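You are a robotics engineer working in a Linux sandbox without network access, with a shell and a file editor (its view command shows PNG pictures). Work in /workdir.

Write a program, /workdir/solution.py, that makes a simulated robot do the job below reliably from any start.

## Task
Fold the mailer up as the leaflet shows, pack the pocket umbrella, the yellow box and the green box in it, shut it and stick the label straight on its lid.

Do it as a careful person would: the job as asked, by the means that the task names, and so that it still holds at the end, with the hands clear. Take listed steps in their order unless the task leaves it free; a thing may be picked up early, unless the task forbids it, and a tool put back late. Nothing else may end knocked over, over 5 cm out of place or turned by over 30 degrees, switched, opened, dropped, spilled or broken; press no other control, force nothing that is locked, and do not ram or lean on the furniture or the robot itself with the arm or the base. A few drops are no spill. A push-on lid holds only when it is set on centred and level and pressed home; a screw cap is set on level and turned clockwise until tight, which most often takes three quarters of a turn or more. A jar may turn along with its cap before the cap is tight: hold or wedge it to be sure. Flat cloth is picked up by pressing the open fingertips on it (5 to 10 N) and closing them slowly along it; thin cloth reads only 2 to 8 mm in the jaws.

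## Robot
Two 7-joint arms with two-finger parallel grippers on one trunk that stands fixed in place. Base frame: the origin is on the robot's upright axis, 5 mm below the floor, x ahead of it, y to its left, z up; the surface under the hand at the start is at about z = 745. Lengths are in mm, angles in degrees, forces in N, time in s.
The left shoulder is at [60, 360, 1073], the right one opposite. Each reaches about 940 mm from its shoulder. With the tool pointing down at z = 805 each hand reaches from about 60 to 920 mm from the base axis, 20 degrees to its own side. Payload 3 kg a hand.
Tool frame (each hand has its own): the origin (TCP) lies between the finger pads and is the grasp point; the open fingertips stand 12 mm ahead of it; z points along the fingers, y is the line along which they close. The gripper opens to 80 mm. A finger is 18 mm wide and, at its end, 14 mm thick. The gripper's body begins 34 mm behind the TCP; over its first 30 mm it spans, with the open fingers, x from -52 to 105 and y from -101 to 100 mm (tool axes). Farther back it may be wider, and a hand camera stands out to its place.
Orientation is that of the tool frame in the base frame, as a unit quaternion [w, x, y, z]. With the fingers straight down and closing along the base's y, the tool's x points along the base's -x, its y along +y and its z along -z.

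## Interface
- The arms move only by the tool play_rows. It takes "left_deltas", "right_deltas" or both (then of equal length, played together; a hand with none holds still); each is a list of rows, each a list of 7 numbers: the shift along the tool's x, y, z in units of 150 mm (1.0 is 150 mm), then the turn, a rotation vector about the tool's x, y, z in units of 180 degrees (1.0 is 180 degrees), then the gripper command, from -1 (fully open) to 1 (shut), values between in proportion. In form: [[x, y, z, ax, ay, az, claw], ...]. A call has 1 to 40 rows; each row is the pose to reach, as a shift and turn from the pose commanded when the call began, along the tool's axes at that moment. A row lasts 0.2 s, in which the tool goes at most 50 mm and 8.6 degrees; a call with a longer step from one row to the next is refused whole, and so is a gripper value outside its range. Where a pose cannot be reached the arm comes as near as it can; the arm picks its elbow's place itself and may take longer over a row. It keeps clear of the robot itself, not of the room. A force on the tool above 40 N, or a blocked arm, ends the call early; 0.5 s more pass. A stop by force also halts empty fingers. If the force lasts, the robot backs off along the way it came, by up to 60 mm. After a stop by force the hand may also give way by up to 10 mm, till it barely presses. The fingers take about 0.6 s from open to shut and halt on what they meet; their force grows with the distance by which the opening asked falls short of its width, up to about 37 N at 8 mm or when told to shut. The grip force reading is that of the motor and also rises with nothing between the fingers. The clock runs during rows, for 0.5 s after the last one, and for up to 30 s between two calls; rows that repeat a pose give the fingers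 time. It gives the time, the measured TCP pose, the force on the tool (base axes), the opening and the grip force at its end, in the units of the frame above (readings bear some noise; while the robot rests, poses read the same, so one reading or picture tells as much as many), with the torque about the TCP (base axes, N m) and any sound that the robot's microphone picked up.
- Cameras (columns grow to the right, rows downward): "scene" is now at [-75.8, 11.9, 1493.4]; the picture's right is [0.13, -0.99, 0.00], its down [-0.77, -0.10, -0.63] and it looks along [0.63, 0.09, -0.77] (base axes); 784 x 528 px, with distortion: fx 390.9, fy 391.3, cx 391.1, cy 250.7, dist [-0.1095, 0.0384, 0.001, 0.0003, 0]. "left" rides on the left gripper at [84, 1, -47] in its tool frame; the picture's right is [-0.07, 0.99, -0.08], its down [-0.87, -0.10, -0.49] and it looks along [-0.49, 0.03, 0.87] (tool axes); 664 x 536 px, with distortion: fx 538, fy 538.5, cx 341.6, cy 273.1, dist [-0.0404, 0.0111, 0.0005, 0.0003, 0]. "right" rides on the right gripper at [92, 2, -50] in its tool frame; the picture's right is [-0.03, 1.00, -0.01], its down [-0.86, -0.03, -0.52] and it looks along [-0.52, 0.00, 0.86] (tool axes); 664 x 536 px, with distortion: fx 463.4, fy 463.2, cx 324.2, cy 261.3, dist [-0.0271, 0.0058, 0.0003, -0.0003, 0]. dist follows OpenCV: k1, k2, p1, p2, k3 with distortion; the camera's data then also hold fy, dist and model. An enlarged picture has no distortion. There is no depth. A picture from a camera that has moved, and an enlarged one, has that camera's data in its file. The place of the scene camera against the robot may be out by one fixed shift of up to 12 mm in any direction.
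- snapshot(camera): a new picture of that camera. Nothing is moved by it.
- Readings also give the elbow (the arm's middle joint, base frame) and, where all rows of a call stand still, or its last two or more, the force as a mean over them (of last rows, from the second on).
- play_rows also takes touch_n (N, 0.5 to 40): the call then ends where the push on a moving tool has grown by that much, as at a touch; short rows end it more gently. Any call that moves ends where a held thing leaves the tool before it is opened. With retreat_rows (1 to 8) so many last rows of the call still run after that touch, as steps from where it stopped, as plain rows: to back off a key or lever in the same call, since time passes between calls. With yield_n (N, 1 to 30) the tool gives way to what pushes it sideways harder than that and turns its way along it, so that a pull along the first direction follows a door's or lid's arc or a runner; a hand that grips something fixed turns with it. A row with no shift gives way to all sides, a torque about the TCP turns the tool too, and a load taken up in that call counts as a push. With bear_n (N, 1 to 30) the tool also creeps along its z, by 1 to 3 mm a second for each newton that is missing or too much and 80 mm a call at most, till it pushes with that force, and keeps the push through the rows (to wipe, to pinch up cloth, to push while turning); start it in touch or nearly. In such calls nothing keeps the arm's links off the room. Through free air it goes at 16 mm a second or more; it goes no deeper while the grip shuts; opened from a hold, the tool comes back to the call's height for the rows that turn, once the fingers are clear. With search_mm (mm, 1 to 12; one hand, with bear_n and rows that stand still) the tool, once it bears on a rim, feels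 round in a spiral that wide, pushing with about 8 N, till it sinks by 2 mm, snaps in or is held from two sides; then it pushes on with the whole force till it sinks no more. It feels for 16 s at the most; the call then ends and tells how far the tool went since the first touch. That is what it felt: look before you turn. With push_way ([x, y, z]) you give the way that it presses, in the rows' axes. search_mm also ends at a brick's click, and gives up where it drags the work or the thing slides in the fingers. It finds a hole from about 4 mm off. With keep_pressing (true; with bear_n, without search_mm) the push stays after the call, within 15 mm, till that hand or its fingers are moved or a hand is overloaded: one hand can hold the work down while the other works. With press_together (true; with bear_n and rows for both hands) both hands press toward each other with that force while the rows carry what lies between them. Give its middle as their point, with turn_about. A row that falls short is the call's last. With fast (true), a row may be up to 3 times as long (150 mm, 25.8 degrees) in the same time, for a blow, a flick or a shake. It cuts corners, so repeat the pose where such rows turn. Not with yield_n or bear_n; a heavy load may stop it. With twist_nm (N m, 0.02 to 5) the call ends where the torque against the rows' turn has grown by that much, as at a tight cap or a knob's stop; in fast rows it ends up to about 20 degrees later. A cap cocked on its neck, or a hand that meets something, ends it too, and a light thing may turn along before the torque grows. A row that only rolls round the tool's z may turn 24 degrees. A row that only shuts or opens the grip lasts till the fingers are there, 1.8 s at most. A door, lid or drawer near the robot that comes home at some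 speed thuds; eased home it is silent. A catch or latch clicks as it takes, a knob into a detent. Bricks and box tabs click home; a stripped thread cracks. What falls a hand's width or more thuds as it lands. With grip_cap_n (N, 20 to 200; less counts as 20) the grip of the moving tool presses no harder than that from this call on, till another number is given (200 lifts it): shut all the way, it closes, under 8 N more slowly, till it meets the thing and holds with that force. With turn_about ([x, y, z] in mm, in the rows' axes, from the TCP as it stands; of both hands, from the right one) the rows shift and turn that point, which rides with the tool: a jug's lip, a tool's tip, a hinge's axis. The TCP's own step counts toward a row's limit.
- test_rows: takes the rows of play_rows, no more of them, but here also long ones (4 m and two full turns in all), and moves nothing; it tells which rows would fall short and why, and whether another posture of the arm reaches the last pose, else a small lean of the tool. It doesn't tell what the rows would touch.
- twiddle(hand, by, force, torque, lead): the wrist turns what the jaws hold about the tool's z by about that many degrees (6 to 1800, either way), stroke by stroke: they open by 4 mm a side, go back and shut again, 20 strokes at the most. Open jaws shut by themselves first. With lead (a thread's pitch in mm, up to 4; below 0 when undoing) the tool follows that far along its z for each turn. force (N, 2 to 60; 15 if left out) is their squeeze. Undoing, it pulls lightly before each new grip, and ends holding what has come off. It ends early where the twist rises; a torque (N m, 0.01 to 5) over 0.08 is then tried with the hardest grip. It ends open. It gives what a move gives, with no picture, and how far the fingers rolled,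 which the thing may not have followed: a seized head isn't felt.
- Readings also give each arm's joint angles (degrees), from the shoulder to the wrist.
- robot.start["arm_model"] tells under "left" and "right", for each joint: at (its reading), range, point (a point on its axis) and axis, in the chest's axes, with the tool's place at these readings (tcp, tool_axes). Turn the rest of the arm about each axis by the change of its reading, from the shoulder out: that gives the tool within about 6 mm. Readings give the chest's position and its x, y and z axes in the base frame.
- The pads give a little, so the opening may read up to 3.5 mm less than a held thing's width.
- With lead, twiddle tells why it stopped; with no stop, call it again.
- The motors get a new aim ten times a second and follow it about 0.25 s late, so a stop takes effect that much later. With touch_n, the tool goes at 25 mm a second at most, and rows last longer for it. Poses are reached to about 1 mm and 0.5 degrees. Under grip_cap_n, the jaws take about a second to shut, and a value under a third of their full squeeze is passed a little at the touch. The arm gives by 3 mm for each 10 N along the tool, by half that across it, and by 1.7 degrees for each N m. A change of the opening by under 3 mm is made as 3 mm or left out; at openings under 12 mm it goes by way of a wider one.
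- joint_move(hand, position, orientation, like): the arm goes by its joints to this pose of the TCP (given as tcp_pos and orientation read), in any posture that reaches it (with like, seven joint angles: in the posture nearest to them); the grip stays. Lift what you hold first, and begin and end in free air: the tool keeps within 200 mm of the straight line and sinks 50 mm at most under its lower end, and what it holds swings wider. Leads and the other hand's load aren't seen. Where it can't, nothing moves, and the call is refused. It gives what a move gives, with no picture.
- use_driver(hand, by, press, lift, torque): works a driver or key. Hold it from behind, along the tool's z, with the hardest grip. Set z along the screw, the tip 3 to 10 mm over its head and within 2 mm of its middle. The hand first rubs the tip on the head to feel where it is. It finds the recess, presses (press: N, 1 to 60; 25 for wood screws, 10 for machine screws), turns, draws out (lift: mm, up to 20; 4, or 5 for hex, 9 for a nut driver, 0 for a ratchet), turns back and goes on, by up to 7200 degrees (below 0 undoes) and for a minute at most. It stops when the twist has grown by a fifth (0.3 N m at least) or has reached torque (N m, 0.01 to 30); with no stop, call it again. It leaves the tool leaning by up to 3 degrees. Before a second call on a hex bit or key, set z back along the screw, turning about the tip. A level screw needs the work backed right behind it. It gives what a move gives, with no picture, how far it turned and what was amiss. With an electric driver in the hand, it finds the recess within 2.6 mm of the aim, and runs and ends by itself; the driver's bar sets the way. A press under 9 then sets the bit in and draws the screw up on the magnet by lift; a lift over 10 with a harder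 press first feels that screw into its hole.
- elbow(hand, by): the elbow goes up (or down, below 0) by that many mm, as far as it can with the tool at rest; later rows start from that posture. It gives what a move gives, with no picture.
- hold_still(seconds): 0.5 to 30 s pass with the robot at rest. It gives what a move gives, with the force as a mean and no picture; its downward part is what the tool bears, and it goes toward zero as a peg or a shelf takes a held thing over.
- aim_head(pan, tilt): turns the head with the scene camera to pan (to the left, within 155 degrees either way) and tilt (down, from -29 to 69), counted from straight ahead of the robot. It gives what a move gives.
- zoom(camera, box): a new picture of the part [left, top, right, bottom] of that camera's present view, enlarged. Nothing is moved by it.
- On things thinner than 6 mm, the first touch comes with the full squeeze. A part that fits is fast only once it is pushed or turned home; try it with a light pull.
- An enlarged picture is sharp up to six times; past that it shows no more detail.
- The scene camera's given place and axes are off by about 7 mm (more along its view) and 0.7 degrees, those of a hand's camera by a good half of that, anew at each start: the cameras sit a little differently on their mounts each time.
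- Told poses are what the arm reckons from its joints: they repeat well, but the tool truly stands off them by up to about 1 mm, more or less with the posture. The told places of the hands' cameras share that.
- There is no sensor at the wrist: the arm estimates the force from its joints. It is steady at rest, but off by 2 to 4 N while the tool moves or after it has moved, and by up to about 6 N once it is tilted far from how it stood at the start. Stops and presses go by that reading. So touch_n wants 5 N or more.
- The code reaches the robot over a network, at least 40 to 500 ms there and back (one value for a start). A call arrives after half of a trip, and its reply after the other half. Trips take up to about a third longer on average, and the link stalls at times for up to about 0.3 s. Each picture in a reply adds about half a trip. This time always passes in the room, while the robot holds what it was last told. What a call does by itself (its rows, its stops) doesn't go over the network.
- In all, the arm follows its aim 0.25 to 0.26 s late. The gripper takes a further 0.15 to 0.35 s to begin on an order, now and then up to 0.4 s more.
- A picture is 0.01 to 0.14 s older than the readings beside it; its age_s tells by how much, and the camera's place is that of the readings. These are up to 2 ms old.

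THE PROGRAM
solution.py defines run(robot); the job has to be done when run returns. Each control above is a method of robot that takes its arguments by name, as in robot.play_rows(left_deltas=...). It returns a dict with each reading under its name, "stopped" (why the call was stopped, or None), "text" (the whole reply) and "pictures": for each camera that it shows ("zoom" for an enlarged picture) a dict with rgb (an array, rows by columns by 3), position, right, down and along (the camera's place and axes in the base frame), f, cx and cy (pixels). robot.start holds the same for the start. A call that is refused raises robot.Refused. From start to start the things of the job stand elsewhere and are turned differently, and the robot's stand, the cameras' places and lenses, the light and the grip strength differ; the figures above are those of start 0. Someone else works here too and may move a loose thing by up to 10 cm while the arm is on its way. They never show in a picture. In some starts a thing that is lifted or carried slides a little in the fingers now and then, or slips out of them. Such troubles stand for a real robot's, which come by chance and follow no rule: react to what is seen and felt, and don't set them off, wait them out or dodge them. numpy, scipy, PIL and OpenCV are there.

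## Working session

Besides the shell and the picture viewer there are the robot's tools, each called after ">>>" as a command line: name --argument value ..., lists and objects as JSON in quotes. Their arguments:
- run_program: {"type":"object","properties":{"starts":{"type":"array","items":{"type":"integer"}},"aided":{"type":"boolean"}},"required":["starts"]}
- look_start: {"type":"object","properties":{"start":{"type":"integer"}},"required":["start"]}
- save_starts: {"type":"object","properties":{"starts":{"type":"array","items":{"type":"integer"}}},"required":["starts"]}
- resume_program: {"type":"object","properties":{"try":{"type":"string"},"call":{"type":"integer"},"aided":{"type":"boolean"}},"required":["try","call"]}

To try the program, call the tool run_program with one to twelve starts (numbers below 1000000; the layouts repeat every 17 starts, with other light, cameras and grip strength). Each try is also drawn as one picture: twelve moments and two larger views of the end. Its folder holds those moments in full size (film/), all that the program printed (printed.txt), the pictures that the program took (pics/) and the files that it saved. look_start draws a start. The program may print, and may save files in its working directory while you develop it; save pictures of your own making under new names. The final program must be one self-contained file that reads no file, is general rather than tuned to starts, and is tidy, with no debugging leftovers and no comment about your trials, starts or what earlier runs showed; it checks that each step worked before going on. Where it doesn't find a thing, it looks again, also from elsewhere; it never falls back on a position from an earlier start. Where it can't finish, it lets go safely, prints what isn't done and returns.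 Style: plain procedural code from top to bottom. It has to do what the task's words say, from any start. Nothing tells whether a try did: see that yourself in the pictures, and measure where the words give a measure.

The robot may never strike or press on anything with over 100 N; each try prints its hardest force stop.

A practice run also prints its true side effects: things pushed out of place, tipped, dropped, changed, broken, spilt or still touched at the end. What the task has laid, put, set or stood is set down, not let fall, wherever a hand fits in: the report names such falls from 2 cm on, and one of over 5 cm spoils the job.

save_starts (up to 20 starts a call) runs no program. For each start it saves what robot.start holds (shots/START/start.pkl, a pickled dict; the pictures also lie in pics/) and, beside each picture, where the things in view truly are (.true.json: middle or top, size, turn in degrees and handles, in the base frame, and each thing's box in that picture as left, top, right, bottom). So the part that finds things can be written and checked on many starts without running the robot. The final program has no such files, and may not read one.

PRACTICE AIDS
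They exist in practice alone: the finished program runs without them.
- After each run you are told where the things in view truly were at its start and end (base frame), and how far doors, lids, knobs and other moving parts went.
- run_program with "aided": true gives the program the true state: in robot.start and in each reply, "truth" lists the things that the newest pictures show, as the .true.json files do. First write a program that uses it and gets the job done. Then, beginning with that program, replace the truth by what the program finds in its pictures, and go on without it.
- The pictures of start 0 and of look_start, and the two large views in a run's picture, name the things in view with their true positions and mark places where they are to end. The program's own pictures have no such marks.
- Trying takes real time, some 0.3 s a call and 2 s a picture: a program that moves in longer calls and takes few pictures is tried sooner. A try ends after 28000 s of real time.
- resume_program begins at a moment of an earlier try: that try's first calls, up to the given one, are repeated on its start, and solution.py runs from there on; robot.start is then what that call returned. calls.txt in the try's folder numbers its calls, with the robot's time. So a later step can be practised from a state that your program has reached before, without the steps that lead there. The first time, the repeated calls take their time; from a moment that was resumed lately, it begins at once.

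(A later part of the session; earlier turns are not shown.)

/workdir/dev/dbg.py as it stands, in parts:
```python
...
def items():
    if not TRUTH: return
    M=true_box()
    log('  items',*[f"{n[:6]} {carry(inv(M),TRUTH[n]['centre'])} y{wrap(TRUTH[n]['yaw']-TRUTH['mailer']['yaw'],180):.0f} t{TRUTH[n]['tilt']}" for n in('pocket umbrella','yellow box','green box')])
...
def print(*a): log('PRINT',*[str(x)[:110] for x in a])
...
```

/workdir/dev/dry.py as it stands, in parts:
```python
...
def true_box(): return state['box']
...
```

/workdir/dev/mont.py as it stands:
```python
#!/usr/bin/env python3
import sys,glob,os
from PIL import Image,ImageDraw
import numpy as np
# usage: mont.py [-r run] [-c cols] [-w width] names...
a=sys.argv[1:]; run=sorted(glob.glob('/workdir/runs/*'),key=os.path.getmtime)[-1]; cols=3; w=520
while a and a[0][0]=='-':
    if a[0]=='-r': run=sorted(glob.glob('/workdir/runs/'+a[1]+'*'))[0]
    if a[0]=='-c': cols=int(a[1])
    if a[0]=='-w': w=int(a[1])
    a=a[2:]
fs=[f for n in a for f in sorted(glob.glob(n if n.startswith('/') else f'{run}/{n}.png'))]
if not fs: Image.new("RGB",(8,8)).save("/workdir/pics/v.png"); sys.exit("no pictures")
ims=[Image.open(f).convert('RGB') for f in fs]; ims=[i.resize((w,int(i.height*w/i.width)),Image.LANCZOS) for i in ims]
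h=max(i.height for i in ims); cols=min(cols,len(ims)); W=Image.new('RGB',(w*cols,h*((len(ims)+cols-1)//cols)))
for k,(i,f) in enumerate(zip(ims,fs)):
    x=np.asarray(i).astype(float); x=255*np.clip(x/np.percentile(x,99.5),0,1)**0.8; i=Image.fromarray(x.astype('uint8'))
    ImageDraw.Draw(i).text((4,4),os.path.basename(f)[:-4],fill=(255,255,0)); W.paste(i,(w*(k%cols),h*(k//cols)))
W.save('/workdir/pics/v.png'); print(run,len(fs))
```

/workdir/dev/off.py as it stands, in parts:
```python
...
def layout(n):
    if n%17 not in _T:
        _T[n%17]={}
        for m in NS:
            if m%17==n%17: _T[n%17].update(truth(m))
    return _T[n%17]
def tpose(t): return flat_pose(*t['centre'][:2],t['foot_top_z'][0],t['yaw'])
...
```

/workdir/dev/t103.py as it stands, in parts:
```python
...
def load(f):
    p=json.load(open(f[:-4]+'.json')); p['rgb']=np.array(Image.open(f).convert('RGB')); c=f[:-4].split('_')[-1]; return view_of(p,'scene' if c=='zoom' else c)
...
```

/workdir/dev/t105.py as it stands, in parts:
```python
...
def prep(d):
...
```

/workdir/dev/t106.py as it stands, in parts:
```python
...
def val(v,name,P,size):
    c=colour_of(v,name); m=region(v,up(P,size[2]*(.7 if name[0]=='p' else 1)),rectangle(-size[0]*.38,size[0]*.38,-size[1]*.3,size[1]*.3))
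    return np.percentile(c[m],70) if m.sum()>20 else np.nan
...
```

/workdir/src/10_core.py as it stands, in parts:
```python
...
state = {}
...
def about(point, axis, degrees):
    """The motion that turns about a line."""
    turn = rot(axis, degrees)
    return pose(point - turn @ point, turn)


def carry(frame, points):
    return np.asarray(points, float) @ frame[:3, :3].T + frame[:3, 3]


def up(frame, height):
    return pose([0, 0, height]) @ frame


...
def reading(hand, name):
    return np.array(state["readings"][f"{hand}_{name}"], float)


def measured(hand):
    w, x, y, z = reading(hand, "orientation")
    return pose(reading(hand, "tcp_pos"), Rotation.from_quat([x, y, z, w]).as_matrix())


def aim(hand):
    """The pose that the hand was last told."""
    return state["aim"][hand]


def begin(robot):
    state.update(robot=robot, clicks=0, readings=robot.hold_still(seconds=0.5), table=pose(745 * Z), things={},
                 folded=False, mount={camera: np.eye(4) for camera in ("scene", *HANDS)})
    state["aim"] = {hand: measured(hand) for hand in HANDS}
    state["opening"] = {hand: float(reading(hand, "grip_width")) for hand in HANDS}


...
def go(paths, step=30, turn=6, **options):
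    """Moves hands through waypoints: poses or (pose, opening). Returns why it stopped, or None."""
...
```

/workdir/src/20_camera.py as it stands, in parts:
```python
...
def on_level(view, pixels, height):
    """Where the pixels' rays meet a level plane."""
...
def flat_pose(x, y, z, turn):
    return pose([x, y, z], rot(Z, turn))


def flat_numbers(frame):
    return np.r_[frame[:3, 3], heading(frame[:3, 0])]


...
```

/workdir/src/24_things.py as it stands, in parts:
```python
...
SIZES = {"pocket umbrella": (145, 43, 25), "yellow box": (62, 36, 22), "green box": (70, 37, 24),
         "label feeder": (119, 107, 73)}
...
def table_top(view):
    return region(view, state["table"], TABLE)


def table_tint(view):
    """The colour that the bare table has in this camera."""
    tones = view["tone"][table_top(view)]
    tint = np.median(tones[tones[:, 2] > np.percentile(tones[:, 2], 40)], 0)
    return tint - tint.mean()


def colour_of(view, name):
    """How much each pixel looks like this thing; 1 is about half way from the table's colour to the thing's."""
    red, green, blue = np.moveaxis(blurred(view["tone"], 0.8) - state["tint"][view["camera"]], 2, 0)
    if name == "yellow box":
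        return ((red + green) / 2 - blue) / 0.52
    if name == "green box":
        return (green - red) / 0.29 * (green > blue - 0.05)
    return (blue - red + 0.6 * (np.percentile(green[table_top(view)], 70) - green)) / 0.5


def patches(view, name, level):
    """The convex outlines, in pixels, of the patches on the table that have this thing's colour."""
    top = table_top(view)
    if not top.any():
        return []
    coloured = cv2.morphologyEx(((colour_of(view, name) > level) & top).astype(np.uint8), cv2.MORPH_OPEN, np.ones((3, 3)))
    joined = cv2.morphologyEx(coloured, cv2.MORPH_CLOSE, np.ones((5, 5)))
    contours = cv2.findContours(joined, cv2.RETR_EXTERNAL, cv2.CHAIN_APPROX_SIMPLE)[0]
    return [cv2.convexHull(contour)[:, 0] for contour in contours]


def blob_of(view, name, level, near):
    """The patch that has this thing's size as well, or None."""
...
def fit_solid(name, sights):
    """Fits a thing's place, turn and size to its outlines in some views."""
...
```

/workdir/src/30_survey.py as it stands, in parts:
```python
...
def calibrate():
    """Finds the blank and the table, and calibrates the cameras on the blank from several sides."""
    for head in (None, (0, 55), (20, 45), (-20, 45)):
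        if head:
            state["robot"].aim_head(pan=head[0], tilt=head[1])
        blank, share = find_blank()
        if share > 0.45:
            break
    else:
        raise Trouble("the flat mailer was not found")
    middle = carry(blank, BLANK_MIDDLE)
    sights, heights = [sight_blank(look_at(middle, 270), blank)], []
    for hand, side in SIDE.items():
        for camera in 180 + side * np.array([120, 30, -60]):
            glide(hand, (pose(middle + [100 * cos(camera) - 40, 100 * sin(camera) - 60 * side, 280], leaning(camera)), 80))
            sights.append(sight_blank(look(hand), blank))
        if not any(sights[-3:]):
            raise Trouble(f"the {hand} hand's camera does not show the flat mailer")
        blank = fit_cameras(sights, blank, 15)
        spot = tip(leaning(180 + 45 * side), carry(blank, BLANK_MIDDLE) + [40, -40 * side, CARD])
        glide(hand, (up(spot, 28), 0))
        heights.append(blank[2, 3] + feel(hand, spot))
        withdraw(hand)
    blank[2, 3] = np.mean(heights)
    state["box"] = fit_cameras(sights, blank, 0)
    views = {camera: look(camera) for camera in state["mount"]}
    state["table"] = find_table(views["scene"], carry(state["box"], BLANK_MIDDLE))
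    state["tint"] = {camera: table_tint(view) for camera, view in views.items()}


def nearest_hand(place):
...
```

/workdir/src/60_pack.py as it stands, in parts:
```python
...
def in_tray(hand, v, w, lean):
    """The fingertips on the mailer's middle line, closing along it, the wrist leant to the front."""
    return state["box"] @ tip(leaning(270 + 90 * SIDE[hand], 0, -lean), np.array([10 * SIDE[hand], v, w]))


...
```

View /workdir/pics/v.png

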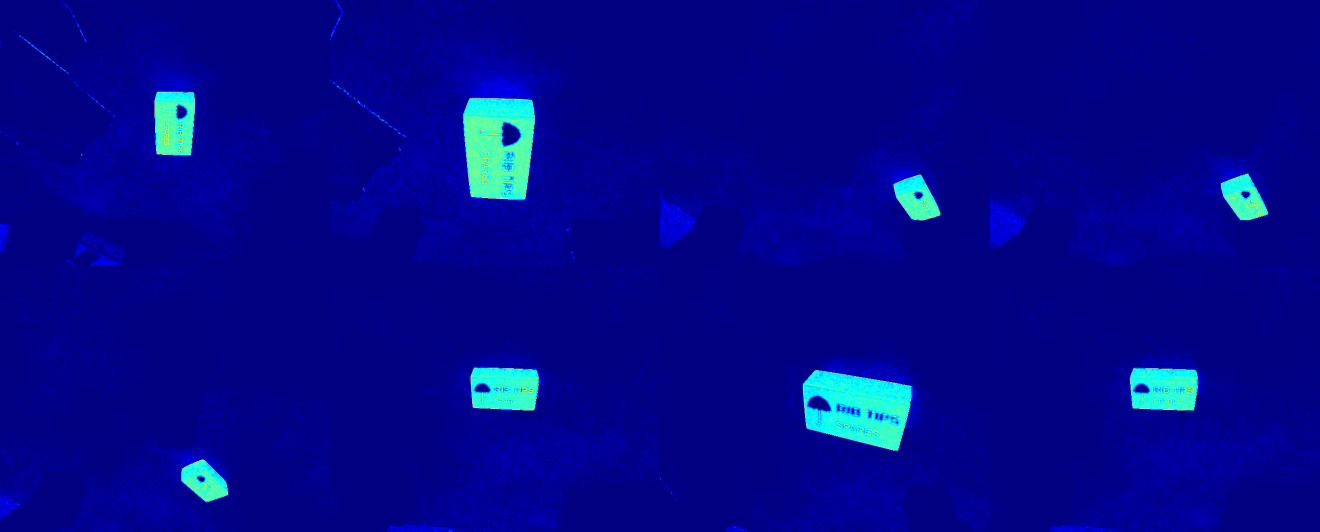

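```bash
cd /workdir && cat > dev/t108.py <<'E'
exec(open('/workdir/dev/t105.py').read().split("if __name__")[0])
def one(d):
    prep(d); out=[]; cnt=0
    for f in sorted(glob.glob(d+'/pics/*_scene.png'))[2:-1]:
        v=load(f); cnt+=1
        for name in SIZES:
            o={}
            for lv in (1,.8,1.25,.6):
                h=blob_of(v,name,lv,None)
                if h is None: continue
                fit=fit_solid(name,[(v,h)]); o[lv]=np.r_[max(np.std(fit.fun)/3.5,*abs(fit.x[3:]/SIZES[name]-1)/[.25,.35,.45]),fit.x]
                if o[lv][0]<.5: break
            if .6 in o and o[.6][0]<=min(1,*[x[0] for x in o.values()]): out.append(f"{os.path.basename(d)} {os.path.basename(f)} {name} "+' | '.join(f'{lv}: {x[0]:.2f} {x[1]:.0f},{x[2]:.0f}' for lv,x in o.items()))
    return cnt,out
if __name__=='__main__':
    cv2.setNumThreads(1)
    with Pool(2) as p: r=p.map(one,D)
    print(sum(c for c,_ in r)); print('\n'.join(x for _,o in r for x in o))
E
time python3 dev/t108.py | cut -c1-150 | head -50
```

```text
619
145_start233 110_scene.png green box 1: 0.58 789,-417 | 0.8: 0.65 786,-415 | 1.25: 0.87 786,-415 | 0.6: 0.41 787,-416
145_start233 129_scene.png green box 1: 0.56 789,-416 | 0.8: 0.68 786,-415 | 1.25: 0.95 787,-415 | 0.6: 0.41 787,-416
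145_start233 144_scene.png green box 1: 0.57 789,-416 | 0.8: 0.64 786,-415 | 1.25: 0.95 787,-415 | 0.6: 0.38 787,-416
145_start233 159_scene.png green box 1: 0.56 789,-416 | 0.8: 0.64 786,-415 | 1.25: 0.87 786,-415 | 0.6: 0.42 787,-416
145_start233 173_scene.png green box 1: 0.65 787,-415 | 0.8: 0.64 786,-415 | 1.25: 0.96 787,-415 | 0.6: 0.42 787,-416
145_start233 187_scene.png green box 1: 0.65 787,-415 | 0.8: 0.65 786,-415 | 1.25: 0.87 786,-415 | 0.6: 0.38 788,-416
145_start233 329_scene.png green box 1: 0.56 789,-416 | 0.8: 0.68 786,-415 | 1.25: 0.87 786,-415 | 0.6: 0.42 787,-416
145_start233 361_scene.png green box 1: 0.55 789,-416 | 0.8: 0.65 786,-415 | 1.25: 0.87 786,-415 | 0.6: 0.41 787,-416
145_start233 362_scene.png green box 1: 0.68 787,-415 | 0.8: 0.64 786,-415 | 1.25: 0.97 787,-415 | 0.6: 0.39 787,-416
145_start233 382_scene.png green box 1: 0.68 787,-415 | 0.8: 0.65 786,-415 | 1.25: 0.87 786,-415 | 0.6: 0.43 787,-416
145_start233 383_scene.png green box 1: 0.56 789,-416 | 0.8: 0.67 786,-415 | 1.25: 0.87 786,-415 | 0.6: 0.42 787,-416
145_start234 038_scene.png yellow box 1: 0.74 585,-418 | 0.8: 0.65 585,-418 | 1.25: 1.13 585,-418 | 0.6: 0.41 585,-417
145_start234 041_scene.png yellow box 1: 0.73 585,-418 | 0.8: 0.64 585,-418 | 1.25: 1.13 585,-418 | 0.6: 0.36 585,-418
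145_start234 043_scene.png yellow box 1: 0.73 585,-418 | 0.8: 0.64 585,-418 | 1.25: 1.12 585,-418 | 0.6: 0.36 585,-418
145_start234 045_scene.png yellow box 1: 0.75 585,-418 | 0.8: 0.64 585,-418 | 1.25: 1.11 585,-418 | 0.6: 0.36 585,-418
145_start234 047_scene.png yellow box 1: 0.74 585,-418 | 0.8: 0.64 585,-418 | 1.25: 1.12 585,-418 | 0.6: 0.37 585,-418
145_start234 069_scene.png yellow box 1: 0.74 585,-418 | 0.8: 0.64 585,-418 | 1.25: 1.11 585,-418 | 0.6: 0.40 585,-417
145_start234 085_scene.png yellow box 1: 0.74 585,-418 | 0.8: 0.64 585,-418 | 1.25: 1.12 585,-418 | 0.6: 0.37 585,-418
145_start234 102_scene.png yellow box 1: 0.74 585,-418 | 0.8: 0.64 585,-418 | 1.25: 1.11 585,-418 | 0.6: 0.36 585,-418
145_start234 250_scene.png yellow box 1: 0.74 585,-418 | 0.8: 0.65 585,-418 | 1.25: 1.10 585,-418 | 0.6: 0.41 585,-417
145_start234 285_scene.png yellow box 1: 0.73 585,-418 | 0.8: 0.64 585,-418 | 1.25: 1.13 585,-418 | 0.6: 0.43 585,-418
145_start234 286_scene.png yellow box 1: 0.73 585,-418 | 0.8: 0.65 585,-418 | 1.25: 1.13 585,-418 | 0.6: 0.37 585,-418
145_start235 345_scene.png yellow box 1: 2.39 505,61 | 0.8: 2.23 504,61 | 0.6: 0.62 835,-164
145_start235 346_scene.png yellow box 1: 2.39 505,61 | 0.8: 2.23 504,61 | 0.6: 0.61 834,-164
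145_start235 366_scene.png yellow box 1: 2.46 505,60 | 0.8: 2.23 504,61 | 0.6: 0.59 835,-164
145_start237 136_scene.png pocket umbrella 1: 0.63 676,490 | 0.8: 0.64 677,490 | 1.25: 0.81 677,489 | 0.6: 0.58 676,491
145_start239 066_scene.png pocket umbrella 1: 0.63 785,395 | 0.8: 0.58 785,395 | 1.25: 1.10 785,395 | 0.6: 0.53 786,395
145_start239 082_scene.png pocket umbrella 1: 0.70 785,395 | 0.8: 0.56 785,395 | 1.25: 1.15 784,395 | 0.6: 0.55 786,394
145_start240 038_scene.png pocket umbrella 1: 0.70 609,430 | 0.8: 0.56 610,429 | 1.25: 0.80 610,432 | 0.6: 0.55 610,429
145_start240 132_scene.png pocket umbrella 1: 0.72 608,430 | 0.8: 0.63 609,429 | 1.25: 0.85 609,430 | 0.6: 0.58 610,429
147_start243 035_scene.png yellow box 1: 0.79 492,294 | 0.8: 0.73 492,295 | 1.25: 1.12 492,295 | 0.6: 0.57 492,295
147_start243 038_scene.png yellow box 1: 0.78 492,294 | 0.8: 0.69 492,295 | 1.25: 0.91 491,294 | 0.6: 0.54 493,294
147_start243 040_scene.png yellow box 1: 0.78 492,294 | 0.8: 0.73 493,295 | 1.25: 1.05 492,294 | 0.6: 0.52 492,294
147_start243 042_scene.png yellow box 1: 0.79 492,294 | 0.8: 0.73 493,295 | 1.25: 0.90 492,295 | 0.6: 0.53 493,294
147_start243 044_scene.png yellow box 1: 0.80 492,294 | 0.8: 0.74 492,295 | 1.25: 0.95 492,295 | 0.6: 0.55 493,294
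147_start243 100_scene.png yellow box 1: 0.90 488,438 | 0.8: 0.69 488,438 | 1.25: 0.95 488,439 | 0.6: 0.51 489,438
147_start243 116_scene.png yellow box 1: 0.84 488,438 | 0.8: 0.69 488,438 | 1.25: 0.96 488,438 | 0.6: 0.54 489,438
147_start244 035_scene.png green box 1: 0.81 450,326 | 0.8: 0.57 450,327 | 1.25: 1.16 449,325 | 0.6: 0.52 450,327
147_start244 038_scene.png green box 1: 0.81 450,326 | 0.8: 0.57 450,327 | 1.25: 1.19 450,325 | 0.6: 0.52 450,327
147_start244 040_scene.png green box 1: 0.71 451,327 | 0.8: 0.58 450,327 | 1.25: 1.18 450,325 | 0.6: 0.52 450,327
147_start244 042_scene.png green box 1: 0.83 450,327 | 0.8: 0.57 450,327 | 1.25: 1.19 450,325 | 0.6: 0.52 450,327
147_start244 044_scene.png green box 1: 0.81 450,326 | 0.8: 0.58 450,327 | 1.25: 1.15 449,325 | 0.6: 0.52 450,327
147_start244 103_scene.png green box 1: 0.63 431,478 | 0.8: 0.65 429,477 | 1.25: 1.03 432,479 | 0.6: 0.47 430,478
147_start244 119_scene.png green box 1: 0.65 430,477 | 0.8: 0.58 429,477 | 1.25: 1.09 429,476 | 0.6: 0.49 430,477
147_start244 134_scene.png green box 1: 0.64 431,478 | 0.8: 0.59 429,477 | 1.25: 1.16 429,476 | 0.6: 0.46 430,478
147_start244 278_scene.png green box 1: 0.60 430,478 | 0.8: 0.55 429,477 | 1.25: 1.13 429,476 | 0.6: 0.47 430,478
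147_start244 311_scene.png green box 1: 0.78 430,477 | 0.8: 0.58 429,477 | 1.25: 1.28 428,475 | 0.6: 0.44 430,477
147_start244 312_scene.png green box 1: 0.77 430,477 | 0.8: 0.58 429,477 | 1.25: 1.03 429,476 | 0.6: 0.49 430,477
147_start244 332_scene.png green box 1: 0.75 430,477 | 0.8: 0.58 429,477 | 1.25: 1.12 429,476 | 0.6: 0.49 430,477
real	2m18.571s
user	4m24.909s
sys	0m4.182s
```

```bash
cd /workdir && d=$(ls -d runs/157_start264*); ls $d $d/film; sed -n 232,256p $d/calls.txt | cut -c1-170
```

```text
runs/157_start264:
calls.txt
film
film.png
pics
printed.txt
solution.py

runs/157_start264/film:
00_0s.png
01_51s.png
02_68s.png
03_119s.png
04_175s.png
05_279s.png
06_391s.png
07_524s.png
08_569s.png
09_643s.png
10_754s.png
11_873s.png
232 482.1 s joint_move
233 483.8 s play_rows
234 484.0 s snapshot
235 484.3 s zoom
236 486.7 s play_rows
237 486.9 s snapshot
238 490.1 s play_rows
239 491.2 s play_rows
240 494.2 s play_rows
241 497.9 s play_rows
242 500.3 s play_rows
243 503.8 s play_rows
244 505.7 s play_rows
245 508.4 s play_rows
246 510.7 s play_rows
247 515.6 s play_rows
248 519.7 s play_rows
249 520.8 s play_rows
250 522.1 s play_rows
251 524.4 s play_rows
252 525.9 s play_rows
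253 527.2 s play_rows
254 528.8 s joint_move
255 530.8 s joint_move
256 531.0 s zoom
```

```bash
cd /workdir && cat > dev/t109.py <<'E'
exec(open('/workdir/dev/t106.py').read().split("def one")[0])
r=[]
for d in D:
    prep(d); n=int(d.split('start')[1]); P=sorted(glob.glob(d+'/pics/*.png')); v=load(P[12]); L=layout(n)
    c=cv2.erode(colour_of(v,'yellow box'),np.ones((3,3)))*table_top(v); px=np.array(np.unravel_index(c.argmax(),c.shape))[::-1]
    r.append([n,val(v,'yellow box',tpose(L['yellow box']),SIZES['yellow box']),c.max(),norm(on_level(v,px*1.,state['table'][2,3]+20)[0,:2]-L['yellow box']['centre'][:2])])
r=np.array(r); print(r[np.argsort(r[:,1])][:10]); print(r[r[:,3]>60]); print((r[:,2]-r[:,1]).mean(),(r[:,2]-r[:,1]).std())
E
python3 dev/t109.py; d=$(ls -d runs/157_start264*); cat $d/printed.txt | cut -c1-300; ls $d/pics | awk -F_ '$1>228 && $1<300' | tr '\n' ' '; python3 dev/mont.py -c 3 -w 500 /workdir/$d/pics/{234_*,237_*,256_*}.png /workdir/$d/film/07_524s.png
```

```text
[[232.    -0.21   1.53  27.68]
 [266.     0.74   1.82  22.09]
 [262.     1.09   1.06  20.36]
 [257.     1.26   1.25  20.16]
 [140.     1.36   1.5   24.1 ]
 [246.     1.39   1.38  11.91]
 [256.     1.46   1.61  25.26]
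 [244.     1.5    1.5   23.64]
 [ 56.     1.57   1.62  32.26]
 [241.     1.64   2.08  26.28]]
[]
0.07318381803191226 0.3130680464239146
The mailer is folded, packed, shut and labelled.
234_zoom.json 234_zoom.png 264_zoom.json 264_zoom.png 265_scene.json 265_scene.png 266_zoom.json 266_zoom.png 273_left.json 273_left.png 274_zoom.json 274_zoom.png 276_left.json 276_left.png 297_zoom.json 297_zoom.png 298_scene.json 298_scene.png 299_scene.json 299_scene.png /workdir/runs/158_start263 2
```

```bash
cd /workdir && python3 - <<'E'
import re
p='src/24_things.py'; t=open(p).read()
t=t.replace("return ((red + green) / 2 - blue) / 0.52","return ((red + green) / 2 - blue) / (0.52 * state[\"yellow strength\"])")
t=t.replace('''def patches(view, name, level):''','''def yellow_strength(view):
    """Under 1 where even the yellowest patch stands out little from the table."""
    peak = cv2.erode(colour_of(view, "yellow box"), np.ones((3, 3)))[table_top(view)].max()
    return float(np.clip(0.6 * peak, 0.5, 1))


def patches(view, name, level):''')
t=t.replace('state["yellow strength"]','state["yellow"]')
open(p,'w').write(t)
p='src/10_core.py'; t=open(p).read()
t=t.replace("folded=False, mount=","folded=False, yellow=1, mount=")
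open(p,'w').write(t)
p='src/30_survey.py'; t=open(p).read()
t=t.replace('''    state["tint"] = {camera: table_tint(view) for camera, view in views.items()}
''','''    state["tint"] = {camera: table_tint(view) for camera, view in views.items()}
    state["yellow"] = yellow_strength(views["scene"])
''')
open(p,'w').write(t)
E
echo "state['yellow']=1" >> dev/off.py
cat > solution.py <<'E'
def run(robot):
    for c in ("left","right"): robot.snapshot(camera=c)
    robot.zoom(camera="scene",box=[250,200,550,400])
    r=robot.start
    print({k:v for k,v in r.items() if 'force' in k or 'width' in k})
E
```

```text
(no output)
```

>>> resume_program --try "157_start264" --call 243

```text
start 264: the program ran to its end; ended at 505 s after 3 calls; force stops 0; side effects: um box front is still touched; um umbrella is still touched; um box lid is still touched; picture: runs/159_start264/film.png
truly, at the start (base frame, mm): mailer middle [426.0, 68.0, 740.0], turned -72.0 degrees; pocket umbrella middle [650.0, 374.0, 751.0], turned -84.0 degrees; mailer inside top [430.0, 69.0, 742.0], turned -72.0 degrees; yellow box middle [426.0, 417.0, 750.0], turned -126.0 degrees; green box middle [464.0, -199.0, 751.0], turned 44.0 degrees; label middle [628.0, -191.0, 814.0], turned -86.0 degrees; mailer right back ear middle [550.0, -26.0, 740.0], turned to 0.0 degrees (shut 90.0, open 0.0); mailer right inner wall middle [485.0, -119.0, 740.0], turned to 0.0 degrees (shut 90.0, open 0.0); mailer right wall top middle [476.0, -89.0, 740.0], turned to 0.0 degrees (shut 90.0, open 0.0); mailer right outer wall middle [466.0, -58.0, 740.0], turned to 0.0 degrees (shut 90.0, open 0.0); label feeder middle [666.0, -188.0, 776.0], turned -86.0 degrees; mailer left back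 ear middle [473.0, 216.0, 740.0], turned to 0.0 degrees (shut 90.0, open 0.0); mailer left lid wing middle [564.0, 231.0, 740.0], turned to 0.0 degrees (shut 90.0, open 0.0); mailer left inner wall middle [367.0, 256.0, 740.0], turned to 0.0 degrees (shut 90.0, open 0.0); mailer right lid wing middle [633.0, 14.0, 740.0], turned to 0.0 degrees (shut 90.0, open 0.0); mailer left wall top middle [376.0, 225.0, 740.0], turned to 0.0 degrees (shut 90.0, open 0.0)
truly, at the end (base frame, mm): mailer middle [510.0, 134.0, 740.0], turned -92.0 degrees; pocket umbrella middle [519.0, 136.0, 774.0], turned -91.0 degrees; mailer inside top [514.0, 133.0, 742.0], turned -92.0 degrees; yellow box middle [415.0, 529.0, 750.0], turned -126.0 degrees; green box middle [437.0, -311.0, 751.0], turned 44.0 degrees; label middle [628.0, -191.0, 814.0], turned -86.0 degrees; mailer right front ear middle [471.0, 35.0, 769.0], turned to 89.5 degrees (shut 90.0, open 0.0); mailer back wall middle [574.0, 131.0, 769.0], turned to 84.9 degrees (shut 90.0, open 0.0); mailer right inner wall middle [506.0, 37.0, 770.0], turned to 90.2 degrees (shut 90.0, open 0.0); mailer front wall middle [448.0, 136.0, 769.0], turned to 88.0 degrees (shut 90.0, open 0.0); mailer right outer wall middle [506.0, 30.0, 770.0], turned to 89.5 degrees (shut 90.0, open 0.0); mailer left inner wall middle [514.0, 230.0, 770.0], turned to 88.9 degrees (shut 90.0, open 0.0); mailer left wall top middle [515.0, 234.0, 798.0], turned to 90.4 degrees (shut 90.0, open 0.0); mailer left outer wall middle [515.0, 237.0, 770.0], turned to 89.5 degrees (shut 90.0, open 0.0); mailer right back ear middle [543.0, 32.0, 770.0], turned to 89.5 degrees (shut 90.0, open 0.0); mailer lid middle [625.0, 129.0, 834.0], turned to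 -47.5 degrees (shut 90.0, open 0.0)
truly, parts that move: mailer right back ear turns from 90 (shut) to 0 (open) degrees: 0 at the start, 0 to 155.3 on the way, 89.5 at the end; mailer right inner wall turns from 90 (shut) to 0 (open) degrees: 0 at the start, 0 to 105.6 on the way, 90.2 at the end; mailer right wall top turns from 90 (shut) to 0 (open) degrees: 0 at the start, 0 to 99.2 on the way, 89.1 at the end; mailer right outer wall turns from 90 (shut) to 0 (open) degrees: 0 at the start, 0 to 90.5 on the way, 89.5 at the end; mailer left back ear turns from 90 (shut) to 0 (open) degrees: 0 at the start, 0 to 157.9 on the way, 89.5 at the end; mailer left lid wing turns from 90 (shut) to 0 (open) degrees: 0 at the start, 0 to 0.1 on the way, 0.1 at the end; mailer left inner wall turns from 90 (shut) to 0 (open) degrees: 0 at the start, 0 to 108.1 on the way, 88.9 at the end; mailer right lid wing turns from 90 (shut) to 0 (open) degrees: 0 at the start, 0 to 0.3 on the way, 0.3 at the end
{'left_wrist_force': [-1.2, 1.4, 5.3], 'left_grip_width': 48.9, 'left_finger_force': 17.8, 'right_wrist_force': [4.7, 0.6, 0.7], 'right_grip_width': 2.9, 'right_finger_force': 28.3}
```

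```bash
cd /workdir && dev/final && grep -n 'yellow' solution.py | head -20; ls runs/159_start264/pics; python3 dev/mont.py -c 3 -w 500 $(ls /workdir/runs/159_start264/pics/*.png | grep -E 'left|right|zoom' | tail -5 | head -3)
```

```text
119:                 folded=False, yellow=1, mount={camera: np.eye(4) for camera in ("scene", *HANDS)})
546:ITEMS = ("pocket umbrella", "yellow box", "green box")
547:SIZES = {"pocket umbrella": (145, 43, 25), "yellow box": (62, 36, 22), "green box": (70, 37, 24),
587:    if name == "yellow box":
588:        return ((red + green) / 2 - blue) / (0.52 * state["yellow"])
594:def yellow_strength(view):
595:    """Under 1 where even the yellowest patch stands out little from the table."""
596:    peak = cv2.erode(colour_of(view, "yellow box"), np.ones((3, 3)))[table_top(view)].max()
677:    card = np.percentile(colour_of(view, "yellow box")[opening], 70)
781:    state["yellow"] = yellow_strength(views["scene"])
288_left.json
288_left.png
289_right.json
289_right.png
290_zoom.json
290_zoom.png
/workdir/runs/159_start264 3
```

View /workdir/pics/v.png

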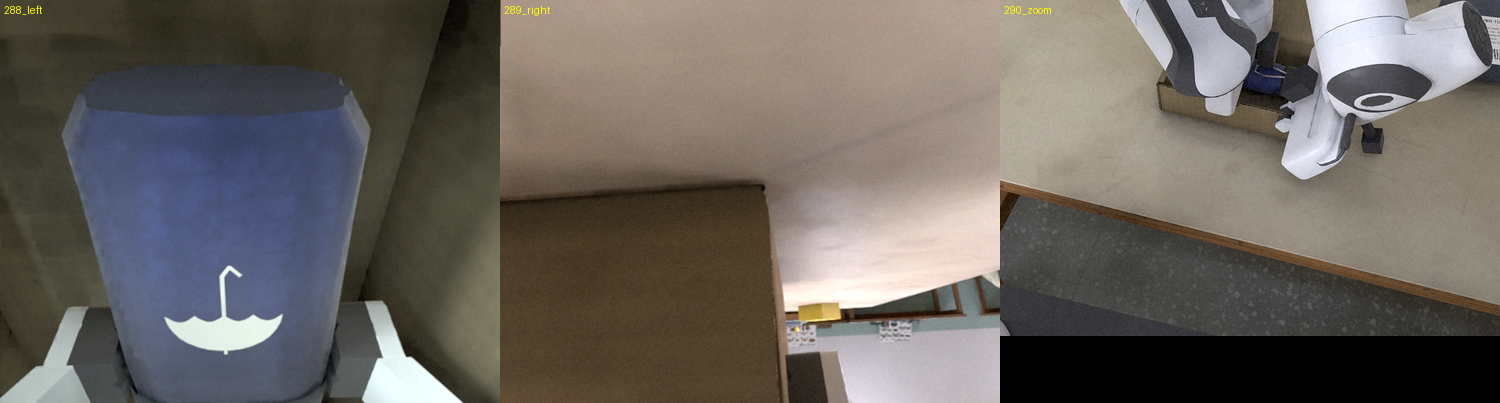

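```bash
cd /workdir; for d in dev/bak/*; do [ -d $d ] && grep -H 'is_box, \|8 \* is_box\|in_tray(hand, 10, ' $d/*.py | cut -c1-200; done | head -20; ls dev/bak; cat dev/e37* | head -30; cat dev/mk; grep -n 'def ' dev/dbg.py
```

```text
dev/bak/src096/60_pack.py:    move(hand, [in_tray(hand, 10, 76, 8), in_tray(hand, 10, 22, 5)], 10)
dev/bak/src096/60_pack.py:    move(hand, [in_tray(hand, 10, 50, 8), (in_tray(hand, -10, 70, 8), 40)], 10)
dev/bak/src109/60_pack.py:    move(hand, [in_tray(hand, 10, 76, 8), in_tray(hand, 10, 22, 5)], 10)
dev/bak/src109/60_pack.py:    move(hand, [in_tray(hand, 10, 50, 8), (in_tray(hand, -10, 70, 8), 40)], 10)
dev/bak/src118/40_start.py:        middle = place[:3, 3] + max(8 * is_box, 4 + 7 * abs(sin(lean))) * Z
dev/bak/src118/60_pack.py:    move(hand, [in_tray(hand, 10, 76, 8), in_tray(hand, 10, 22, 5)], 10)
dev/bak/src118/60_pack.py:    move(hand, [in_tray(hand, 10, 50, 8), (in_tray(hand, -10, 70, 8), 40)], 10)
dev/bak/src121/40_start.py:        middle = place[:3, 3] + max(8 * is_box, 4 + 7 * abs(sin(lean))) * Z
dev/bak/src121/60_pack.py:    move(hand, [in_tray(hand, 10, 76, 8), in_tray(hand, 10, 22, 5)], 10)
dev/bak/src121/60_pack.py:    move(hand, [in_tray(hand, 10, 50, 8), (in_tray(hand, -10, 70, 8), 40)], 10)
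dev/bak/src125/40_start.py:        middle = place[:3, 3] + max(8 * is_box, 4 + 7 * abs(sin(lean))) * Z
dev/bak/src125/60_pack.py:    move(hand, [in_tray(hand, 10, 76, 8), in_tray(hand, 10, 22, 5)], 10)
dev/bak/src125/60_pack.py:    move(hand, [in_tray(hand, 10, 50, 8), (in_tray(hand, -10, 70, 8), 40)], 10)
dev/bak/src136/40_start.py:        middle = place[:3, 3] + max(8 * is_box, 4 + 7 * abs(sin(lean))) * Z
dev/bak/src136/60_pack.py:    move(hand, [in_tray(hand, 10, 76, 8), in_tray(hand, 10, 22, 5)], 10)
dev/bak/src136/60_pack.py:    move(hand, [in_tray(hand, 10, 50, 8), (in_tray(hand, -10, 70, 8), 40)], 10)
dev/bak/src138/40_start.py:        middle = place[:3, 3] + max(8 * is_box, 4 + 7 * abs(sin(lean))) * Z
dev/bak/src138/60_pack.py:    move(hand, [in_tray(hand, 10, 76, 8), in_tray(hand, 10, 22, 5)], 10)
dev/bak/src138/60_pack.py:    move(hand, [in_tray(hand, 10, 50, 8), (in_tray(hand, -10, 70, 8), 40)], 10)
dev/bak/src143/40_start.py:        middle = place[:3, 3] + max(8 * is_box, 4 + 7 * abs(sin(lean))) * Z
final145.py
final147.py
final149.py
final157.py
src096
src109
src118
src121
src125
src136
src138
src143
src145
src147
src149
src157
def run(robot):
    begin(robot); DBG.update(verbose=False); steps(survey); DBG.update(verbose=True,q=1); log(flat_numbers(state['table']),state['things'])
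    take('right','green box',False)
#!/bin/bash
cd /workdir; cat src/*.py dev/dbg.py dev/$1.py > solution.py; echo "run=guard(run)" >> solution.py; python3 -m py_compile solution.py
6:def log(*a): LOG.write(' '.join(map(str,a))+'\n'); LOG.flush()
10:    def __init__(s,r): s.r=r; s.start=r.start; s.Refused=r.Refused
11:    def __getattr__(s,n):
12:        def f(**k):
17:def note(r):
20:def begin(robot):
25:def go(paths,*a,**k):
36:def _proj(c,P):
42:def short(n):
47:def see(name,M=None,half=230,cam='scene'):
58:def true_box():
60:def ang(n): return TRUTH['mailer '+n]['now']
62:def guard(f):
63:    def run(robot):
68:def angles(name,M):
73:def true_item(name):
75:def items():
79:def keep(name,views):
84:def check_item(name,views):
88:def check_box(name,share=0,folds={}):
91:def check_label(L=None,share=0):
94:def dump(name):
96:def restore(run,name):
98:def steps(*fs):
100:def brief(name,cams=('scene',),want=None):
109:def resume(robot,run,name,**k):
112:def rest(name,last=None): steps(*[globals()[n] for n in ALL[ALL.index(name)+1:ALL.index(last)+1 if last else None]])
113:def print(*a): log('PRINT',*[str(x)[:110] for x in a])
114:def check_pinch(h='right'):
117:def adopt(folds={}):
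```

```bash
cd /workdir && cat > dev/e37.py <<'E'
def run(robot):
    begin(robot); DBG.update(verbose=False); state['opening']={'left':0,'right':0}
    robot=state['robot']; robot.snapshot(camera='scene'); state['box']=flat_pose(510,134,738.5,-92)
    def rep(s):
        r=robot.snapshot(camera='left'); u=[t for t in (r['truth'] if isinstance(r['truth'],list) else []) if t.get('name')=='pocket umbrella']
        log(s,carry(inv(state['box'])@measured('left'),12*Z),reading('left','wrist_force'),reading('right','wrist_force'),TRUTH.get('pocket umbrella'))
    log(flat_numbers(true_box())); rep('now'); P=aim('left'); t=carry(P,12*Z)
    for dz,dl in((2,0),(4,0),(6,0),(4,3),(6,3),(4,-3),(6,-3)):
        s=go({'left':up(about(t,state['box'][:3,0],-dl)@P,-dz)},2)
        log(dz,dl,s,carry(inv(state['box'])@measured('left'),12*Z),reading('left','wrist_force'),reading('left','wrist_torque'))
E
dev/mk e37; cat dev/lg
```

```text
#!/bin/bash
n=$1; [ -z "$n" ] && n=$(ls /workdir/runs | sort | tail -1 | cut -d_ -f1)
for d in /workdir/runs/$n*; do echo $d; cut -c1-${W:-330} $d/log.txt | grep -E "${G:-.}" | tail -${T:-400}; done
```

>>> resume_program --try "157_start264" --call 243 --aided true

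```text
start 264: the program ran to its end; ended at 514 s after 10 calls; force stops 0; side effects: um box front is still touched; um umbrella is still touched; um box lid is still touched; picture: runs/160_start264/film.png
truly, at the start (base frame, mm): mailer middle [426.0, 68.0, 740.0], turned -72.0 degrees; pocket umbrella middle [650.0, 374.0, 751.0], turned -84.0 degrees; mailer inside top [430.0, 69.0, 742.0], turned -72.0 degrees; yellow box middle [426.0, 417.0, 750.0], turned -126.0 degrees; green box middle [464.0, -199.0, 751.0], turned 44.0 degrees; label middle [628.0, -191.0, 814.0], turned -86.0 degrees; mailer right back ear middle [550.0, -26.0, 740.0], turned to 0.0 degrees (shut 90.0, open 0.0); mailer right inner wall middle [485.0, -119.0, 740.0], turned to 0.0 degrees (shut 90.0, open 0.0); mailer right wall top middle [476.0, -89.0, 740.0], turned to 0.0 degrees (shut 90.0, open 0.0); mailer right outer wall middle [466.0, -58.0, 740.0], turned to 0.0 degrees (shut 90.0, open 0.0); label feeder middle [666.0, -188.0, 776.0], turned -86.0 degrees; mailer left back ear middle [473.0, 216.0, 740.0], turned to 0.0 degrees (shut 90.0, open 0.0); mailer left lid wing middle [564.0, 231.0, 740.0], turned to 0.0 degrees (shut 90.0, open 0.0); mailer left inner wall middle [367.0, 256.0, 740.0], turned to 0.0 degrees (shut 90.0, open 0.0); mailer right lid wing middle [633.0, 14.0, 740.0], turned to 0.0 degrees (shut 90.0, open 0.0); mailer left wall top middle [376.0, 225.0, 740.0], turned to 0.0 degrees (shut 90.0, open 0.0)
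truly, at the end (base frame, mm): mailer middle [510.0, 134.0, 740.0], turned -92.0 degrees; pocket umbrella middle [518.0, 136.0, 769.0], turned -91.0 degrees; mailer inside top [514.0, 133.0, 742.0], turned -92.0 degrees; yellow box middle [415.0, 529.0, 750.0], turned -126.0 degrees; green box middle [437.0, -311.0, 751.0], turned 44.0 degrees; label middle [628.0, -191.0, 814.0], turned -86.0 degrees; mailer right front ear middle [471.0, 35.0, 769.0], turned to 89.5 degrees (shut 90.0, open 0.0); mailer back wall middle [573.0, 131.0, 769.0], turned to 86.8 degrees (shut 90.0, open 0.0); mailer right inner wall middle [506.0, 37.0, 770.0], turned to 90.2 degrees (shut 90.0, open 0.0); mailer front wall middle [447.0, 136.0, 769.0], turned to 88.3 degrees (shut 90.0, open 0.0); mailer right outer wall middle [506.0, 30.0, 769.0], turned to 89.5 degrees (shut 90.0, open 0.0); mailer left outer wall middle [514.0, 237.0, 769.0], turned to 89.5 degrees (shut 90.0, open 0.0); mailer right back ear middle [541.0, 32.0, 769.0], turned to 89.5 degrees (shut 90.0, open 0.0); mailer lid middle [625.0, 129.0, 830.0], turned to -54.6 degrees (shut 90.0, open 0.0); mailer tuck flap middle [697.0, 126.0, 876.0], turned to 1.0 degrees (shut 90.0, open 0.0); label feeder middle [666.0, -188.0, 776.0], turned -86.0 degrees
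truly, parts that move: mailer right back ear turns from 90 (shut) to 0 (open) degrees: 0 at the start, 0 to 89.5 on the way, 89.5 at the end; mailer right inner wall turns from 90 (shut) to 0 (open) degrees: 0 at the start, 0 to 90.2 on the way, 90.2 at the end; mailer right wall top turns from 90 (shut) to 0 (open) degrees: 0 at the start, 0 to 89.1 on the way, 89.1 at the end; mailer right outer wall turns from 90 (shut) to 0 (open) degrees: 0 at the start, 0 to 89.5 on the way, 89.5 at the end; mailer left back ear turns from 90 (shut) to 0 (open) degrees: 0 at the start, 0 to 0 on the way, 0 at the end; mailer left lid wing turns from 90 (shut) to 0 (open) degrees: 0 at the start, 0 to 0 on the way, 0 at the end; mailer left inner wall turns from 90 (shut) to 0 (open) degrees: 0 at the start, 0 to 0 on the way, 0 at the end; mailer right lid wing turns from 90 (shut) to 0 (open) degrees: 0 at the start, 0 to 0.3 on the way, 0.3 at the end
```

```bash
cd /workdir && dev/lg | cut -c1-700; dev/final
```

```text
/workdir/runs/160_start264
[510. 134. 739. -92.]
now [-9.5  9.9 27.6] [-1.1  1.2  5. ] [4.5 0.7 0.6] {'name': 'pocket umbrella', 'centre': [519.0, 136.0, 774.0], 'size': [147.0, 49.0, 26.0], 'yaw': -91.0, 'tilt': 6, 'foot_top_z': [759.0, 790.0]}
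2 0 None [-9.4  9.6 25.1] [-1.6  1.3  5.7] [-0.1 -0.6  0.1]
4 0 None [-9.7 10.5 22.7] [-1.1  0.5  5.5] [ 0.1 -0.6  0.1]
6 0 None [-9.4 10.8 20.9] [-0.8  1.4  6. ] [ 0.1 -0.5  0.1]
4 3 None [-9.1  9.4 22.1] [-2.1  2.2  4.1] [ 0.  -0.6 -0.1]
6 3 None [-9.4  9.9 20.5] [-2.1 -0.1  3.5] [ 0.1 -0.7 -0.2]
4 -3 None [-9.5  9.3 22.5] [-0.6  0.3  5. ] [ 0.1  0.4 -0.1]
6 -3 None [-9.5  9.4 22.5] [-0.7  1.6  7. ] [0.1 0.2 0. ]
```

```bash
cd /workdir && cat > dev/e37.py <<'E'
def run(robot):
    log(robot.start['text'][:900].replace('\n',' | '))
    begin(robot); DBG.update(verbose=False); state['opening']={'left':0,'right':0}
    robot=state['robot']; robot.snapshot(camera='scene'); state['box']=flat_pose(510,134,738.5,-92)
    P=aim('left'); t=carry(P,12*Z); log(P[:3,3],in_tray('left',10,22,5)[:3,3])
    for dz,dl in((6,0),(6,0),(8,0),(10,0),(12,0),(8,3),(10,3),(12,3),(14,3)):
        s=go({'left':up(about(t,state['box'][:3,0],-dl)@P,-dz)},2)
        log(dz,dl,s,carry(inv(state['box'])@measured('left'),12*Z),reading('left','wrist_force'),reading('left','wrist_torque'))
E
dev/mk e37
```

```text
(no output)
```

>>> resume_program --try "157_start264" --call 243 --aided true

```text
start 264: the program ran to its end; ended at 516 s after 11 calls; force stops 0; side effects: um box front is still touched; um umbrella is still touched; um box lid is still touched; picture: runs/161_start264/film.png
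truly, at the start (base frame, mm): mailer middle [426.0, 68.0, 740.0], turned -72.0 degrees; pocket umbrella middle [650.0, 374.0, 751.0], turned -84.0 degrees; mailer inside top [430.0, 69.0, 742.0], turned -72.0 degrees; yellow box middle [426.0, 417.0, 750.0], turned -126.0 degrees; green box middle [464.0, -199.0, 751.0], turned 44.0 degrees; label middle [628.0, -191.0, 814.0], turned -86.0 degrees; mailer right back ear middle [550.0, -26.0, 740.0], turned to 0.0 degrees (shut 90.0, open 0.0); mailer right inner wall middle [485.0, -119.0, 740.0], turned to 0.0 degrees (shut 90.0, open 0.0); mailer right wall top middle [476.0, -89.0, 740.0], turned to 0.0 degrees (shut 90.0, open 0.0); mailer right outer wall middle [466.0, -58.0, 740.0], turned to 0.0 degrees (shut 90.0, open 0.0); label feeder middle [666.0, -188.0, 776.0], turned -86.0 degrees; mailer left back ear middle [473.0, 216.0, 740.0], turned to 0.0 degrees (shut 90.0, open 0.0); mailer left lid wing middle [564.0, 231.0, 740.0], turned to 0.0 degrees (shut 90.0, open 0.0); mailer left inner wall middle [367.0, 256.0, 740.0], turned to 0.0 degrees (shut 90.0, open 0.0); mailer right lid wing middle [633.0, 14.0, 740.0], turned to 0.0 degrees (shut 90.0, open 0.0); mailer left wall top middle [376.0, 225.0, 740.0], turned to 0.0 degrees (shut 90.0, open 0.0)
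truly, at the end (base frame, mm): mailer middle [510.0, 134.0, 740.0], turned -92.0 degrees; pocket umbrella middle [519.0, 135.0, 762.0], turned -91.0 degrees; mailer inside top [514.0, 133.0, 742.0], turned -92.0 degrees; yellow box middle [415.0, 529.0, 750.0], turned -126.0 degrees; green box middle [437.0, -311.0, 751.0], turned 44.0 degrees; label middle [628.0, -191.0, 814.0], turned -86.0 degrees; mailer right front ear middle [471.0, 35.0, 769.0], turned to 89.5 degrees (shut 90.0, open 0.0); mailer back wall middle [573.0, 131.0, 769.0], turned to 86.1 degrees (shut 90.0, open 0.0); mailer right wall top middle [506.0, 33.0, 798.0], turned to 89.1 degrees (shut 90.0, open 0.0); mailer right inner wall middle [506.0, 37.0, 770.0], turned to 90.2 degrees (shut 90.0, open 0.0); mailer front wall middle [448.0, 136.0, 769.0], turned to 88.5 degrees (shut 90.0, open 0.0); mailer right outer wall middle [506.0, 30.0, 769.0], turned to 89.5 degrees (shut 90.0, open 0.0); mailer left inner wall middle [514.0, 230.0, 770.0], turned to 88.9 degrees (shut 90.0, open 0.0); mailer left outer wall middle [514.0, 237.0, 769.0], turned to 89.5 degrees (shut 90.0, open 0.0); mailer left wall top middle [514.0, 234.0, 798.0], turned to 90.4 degrees (shut 90.0, open 0.0); mailer right back ear middle [542.0, 32.0, 770.0], turned to 89.5 degrees (shut 90.0, open 0.0)
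truly, parts that move: mailer right back ear turns from 90 (shut) to 0 (open) degrees: 0 at the start, 0 to 89.5 on the way, 89.5 at the end; mailer right inner wall turns from 90 (shut) to 0 (open) degrees: 0 at the start, 0 to 90.2 on the way, 90.2 at the end; mailer right wall top turns from 90 (shut) to 0 (open) degrees: 0 at the start, 0 to 89.1 on the way, 89.1 at the end; mailer right outer wall turns from 90 (shut) to 0 (open) degrees: 0 at the start, 0 to 89.5 on the way, 89.5 at the end; mailer left back ear turns from 90 (shut) to 0 (open) degrees: 0 at the start, 0 to 0 on the way, 0 at the end; mailer left lid wing turns from 90 (shut) to 0 (open) degrees: 0 at the start, 0 to 0 on the way, 0 at the end; mailer left inner wall turns from 90 (shut) to 0 (open) degrees: 0 at the start, 0 to 88.9 on the way, 88.9 at the end; mailer right lid wing turns from 90 (shut) to 0 (open) degrees: 0 at the start, 0 to 0.3 on the way, 0.3 at the end
```

```bash
cd /workdir && W=900 dev/lg; dev/final
```

```text
/workdir/runs/161_start264
time_s: 503.8 | left_tcp_pos: [518.9, 143.2, 778.1] | left_orientation: [0.042, 0.714, 0.698, 0.036] | left_wrist_force: [-1.2, 1.4, 5.3] | left_wrist_torque: [-0.17, -0.62, 0.08] | left_grip_width: 48.9 | left_finger_force: 17.8 | left_joint angles: [14.8, 26.5, 7.3, 136.8, -25.2, 11.9, -45.8] | left_elbow: [265.1, 294.9, 1319.1] | right_tcp_pos: [444.3, 60.6, 791.4] | right_orientation: [0.256, -0.655, 0.674, 0.226] | right_wrist_force: [4.7, 0.6, 0.7] | right_wrist_torque: [-0.13, 0.18, 0.03] | right_grip_width: 2.9 | right_finger_force: 28.3 | right_joint angles: [21.1, 34.0, 27.1, 122.5, 103.6, 12.8, -148.8] | right_elbow: [268.1, -239.1, 1294.1] | left joints allow a turn about the tool's z of: [190.0, -100.0] | chest position: [-0.3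, 0.1, 1073.0] | chest axes: [[1.0, 0.0, 0.0001], [0.0, 1.0, 0.0], [-0.0001, 0.0, 1.0]] | head pan, tilt: [13.8, 51.8]
[518.9 143.2 778. ] [519.3 143.7 772.5]
6 0 None [-9.5 10.2 21.5] [-1.3  0.9  6. ] [-0.1 -0.6  0.1]
6 0 None [-9.5 10.1 21.3] [-1.3  0.8  5.7] [-0.1 -0.6  0. ]
8 0 None [-9.5 10.  20.1] [-2.9  2.6  9.3] [-0.1 -0.3  0.1]
10 0 None [-9.4  9.8 19.7] [-4.4  3.1 12.5] [-0.1 -0.1 -0. ]
12 0 None [-9.3  9.5 18.9] [-4.7  3.6 17.5] [ 0.   0.3 -0. ]
8 3 None [-9.1  9.2 18.1] [-2.1  1.5  3.3] [-0.2 -0.3 -0.1]
10 3 None [-9.1  9.5 16.4] [-2.   1.   5.2] [-0.1 -0.3 -0. ]
12 3 None [-9.3  9.6 16. ] [-3.8  2.   9.3] [-0.2 -0.1  0. ]
14 3 None [-9.3  9.4 15.5] [-4.1  0.  13. ] [-0.1  0.1  0. ]
```

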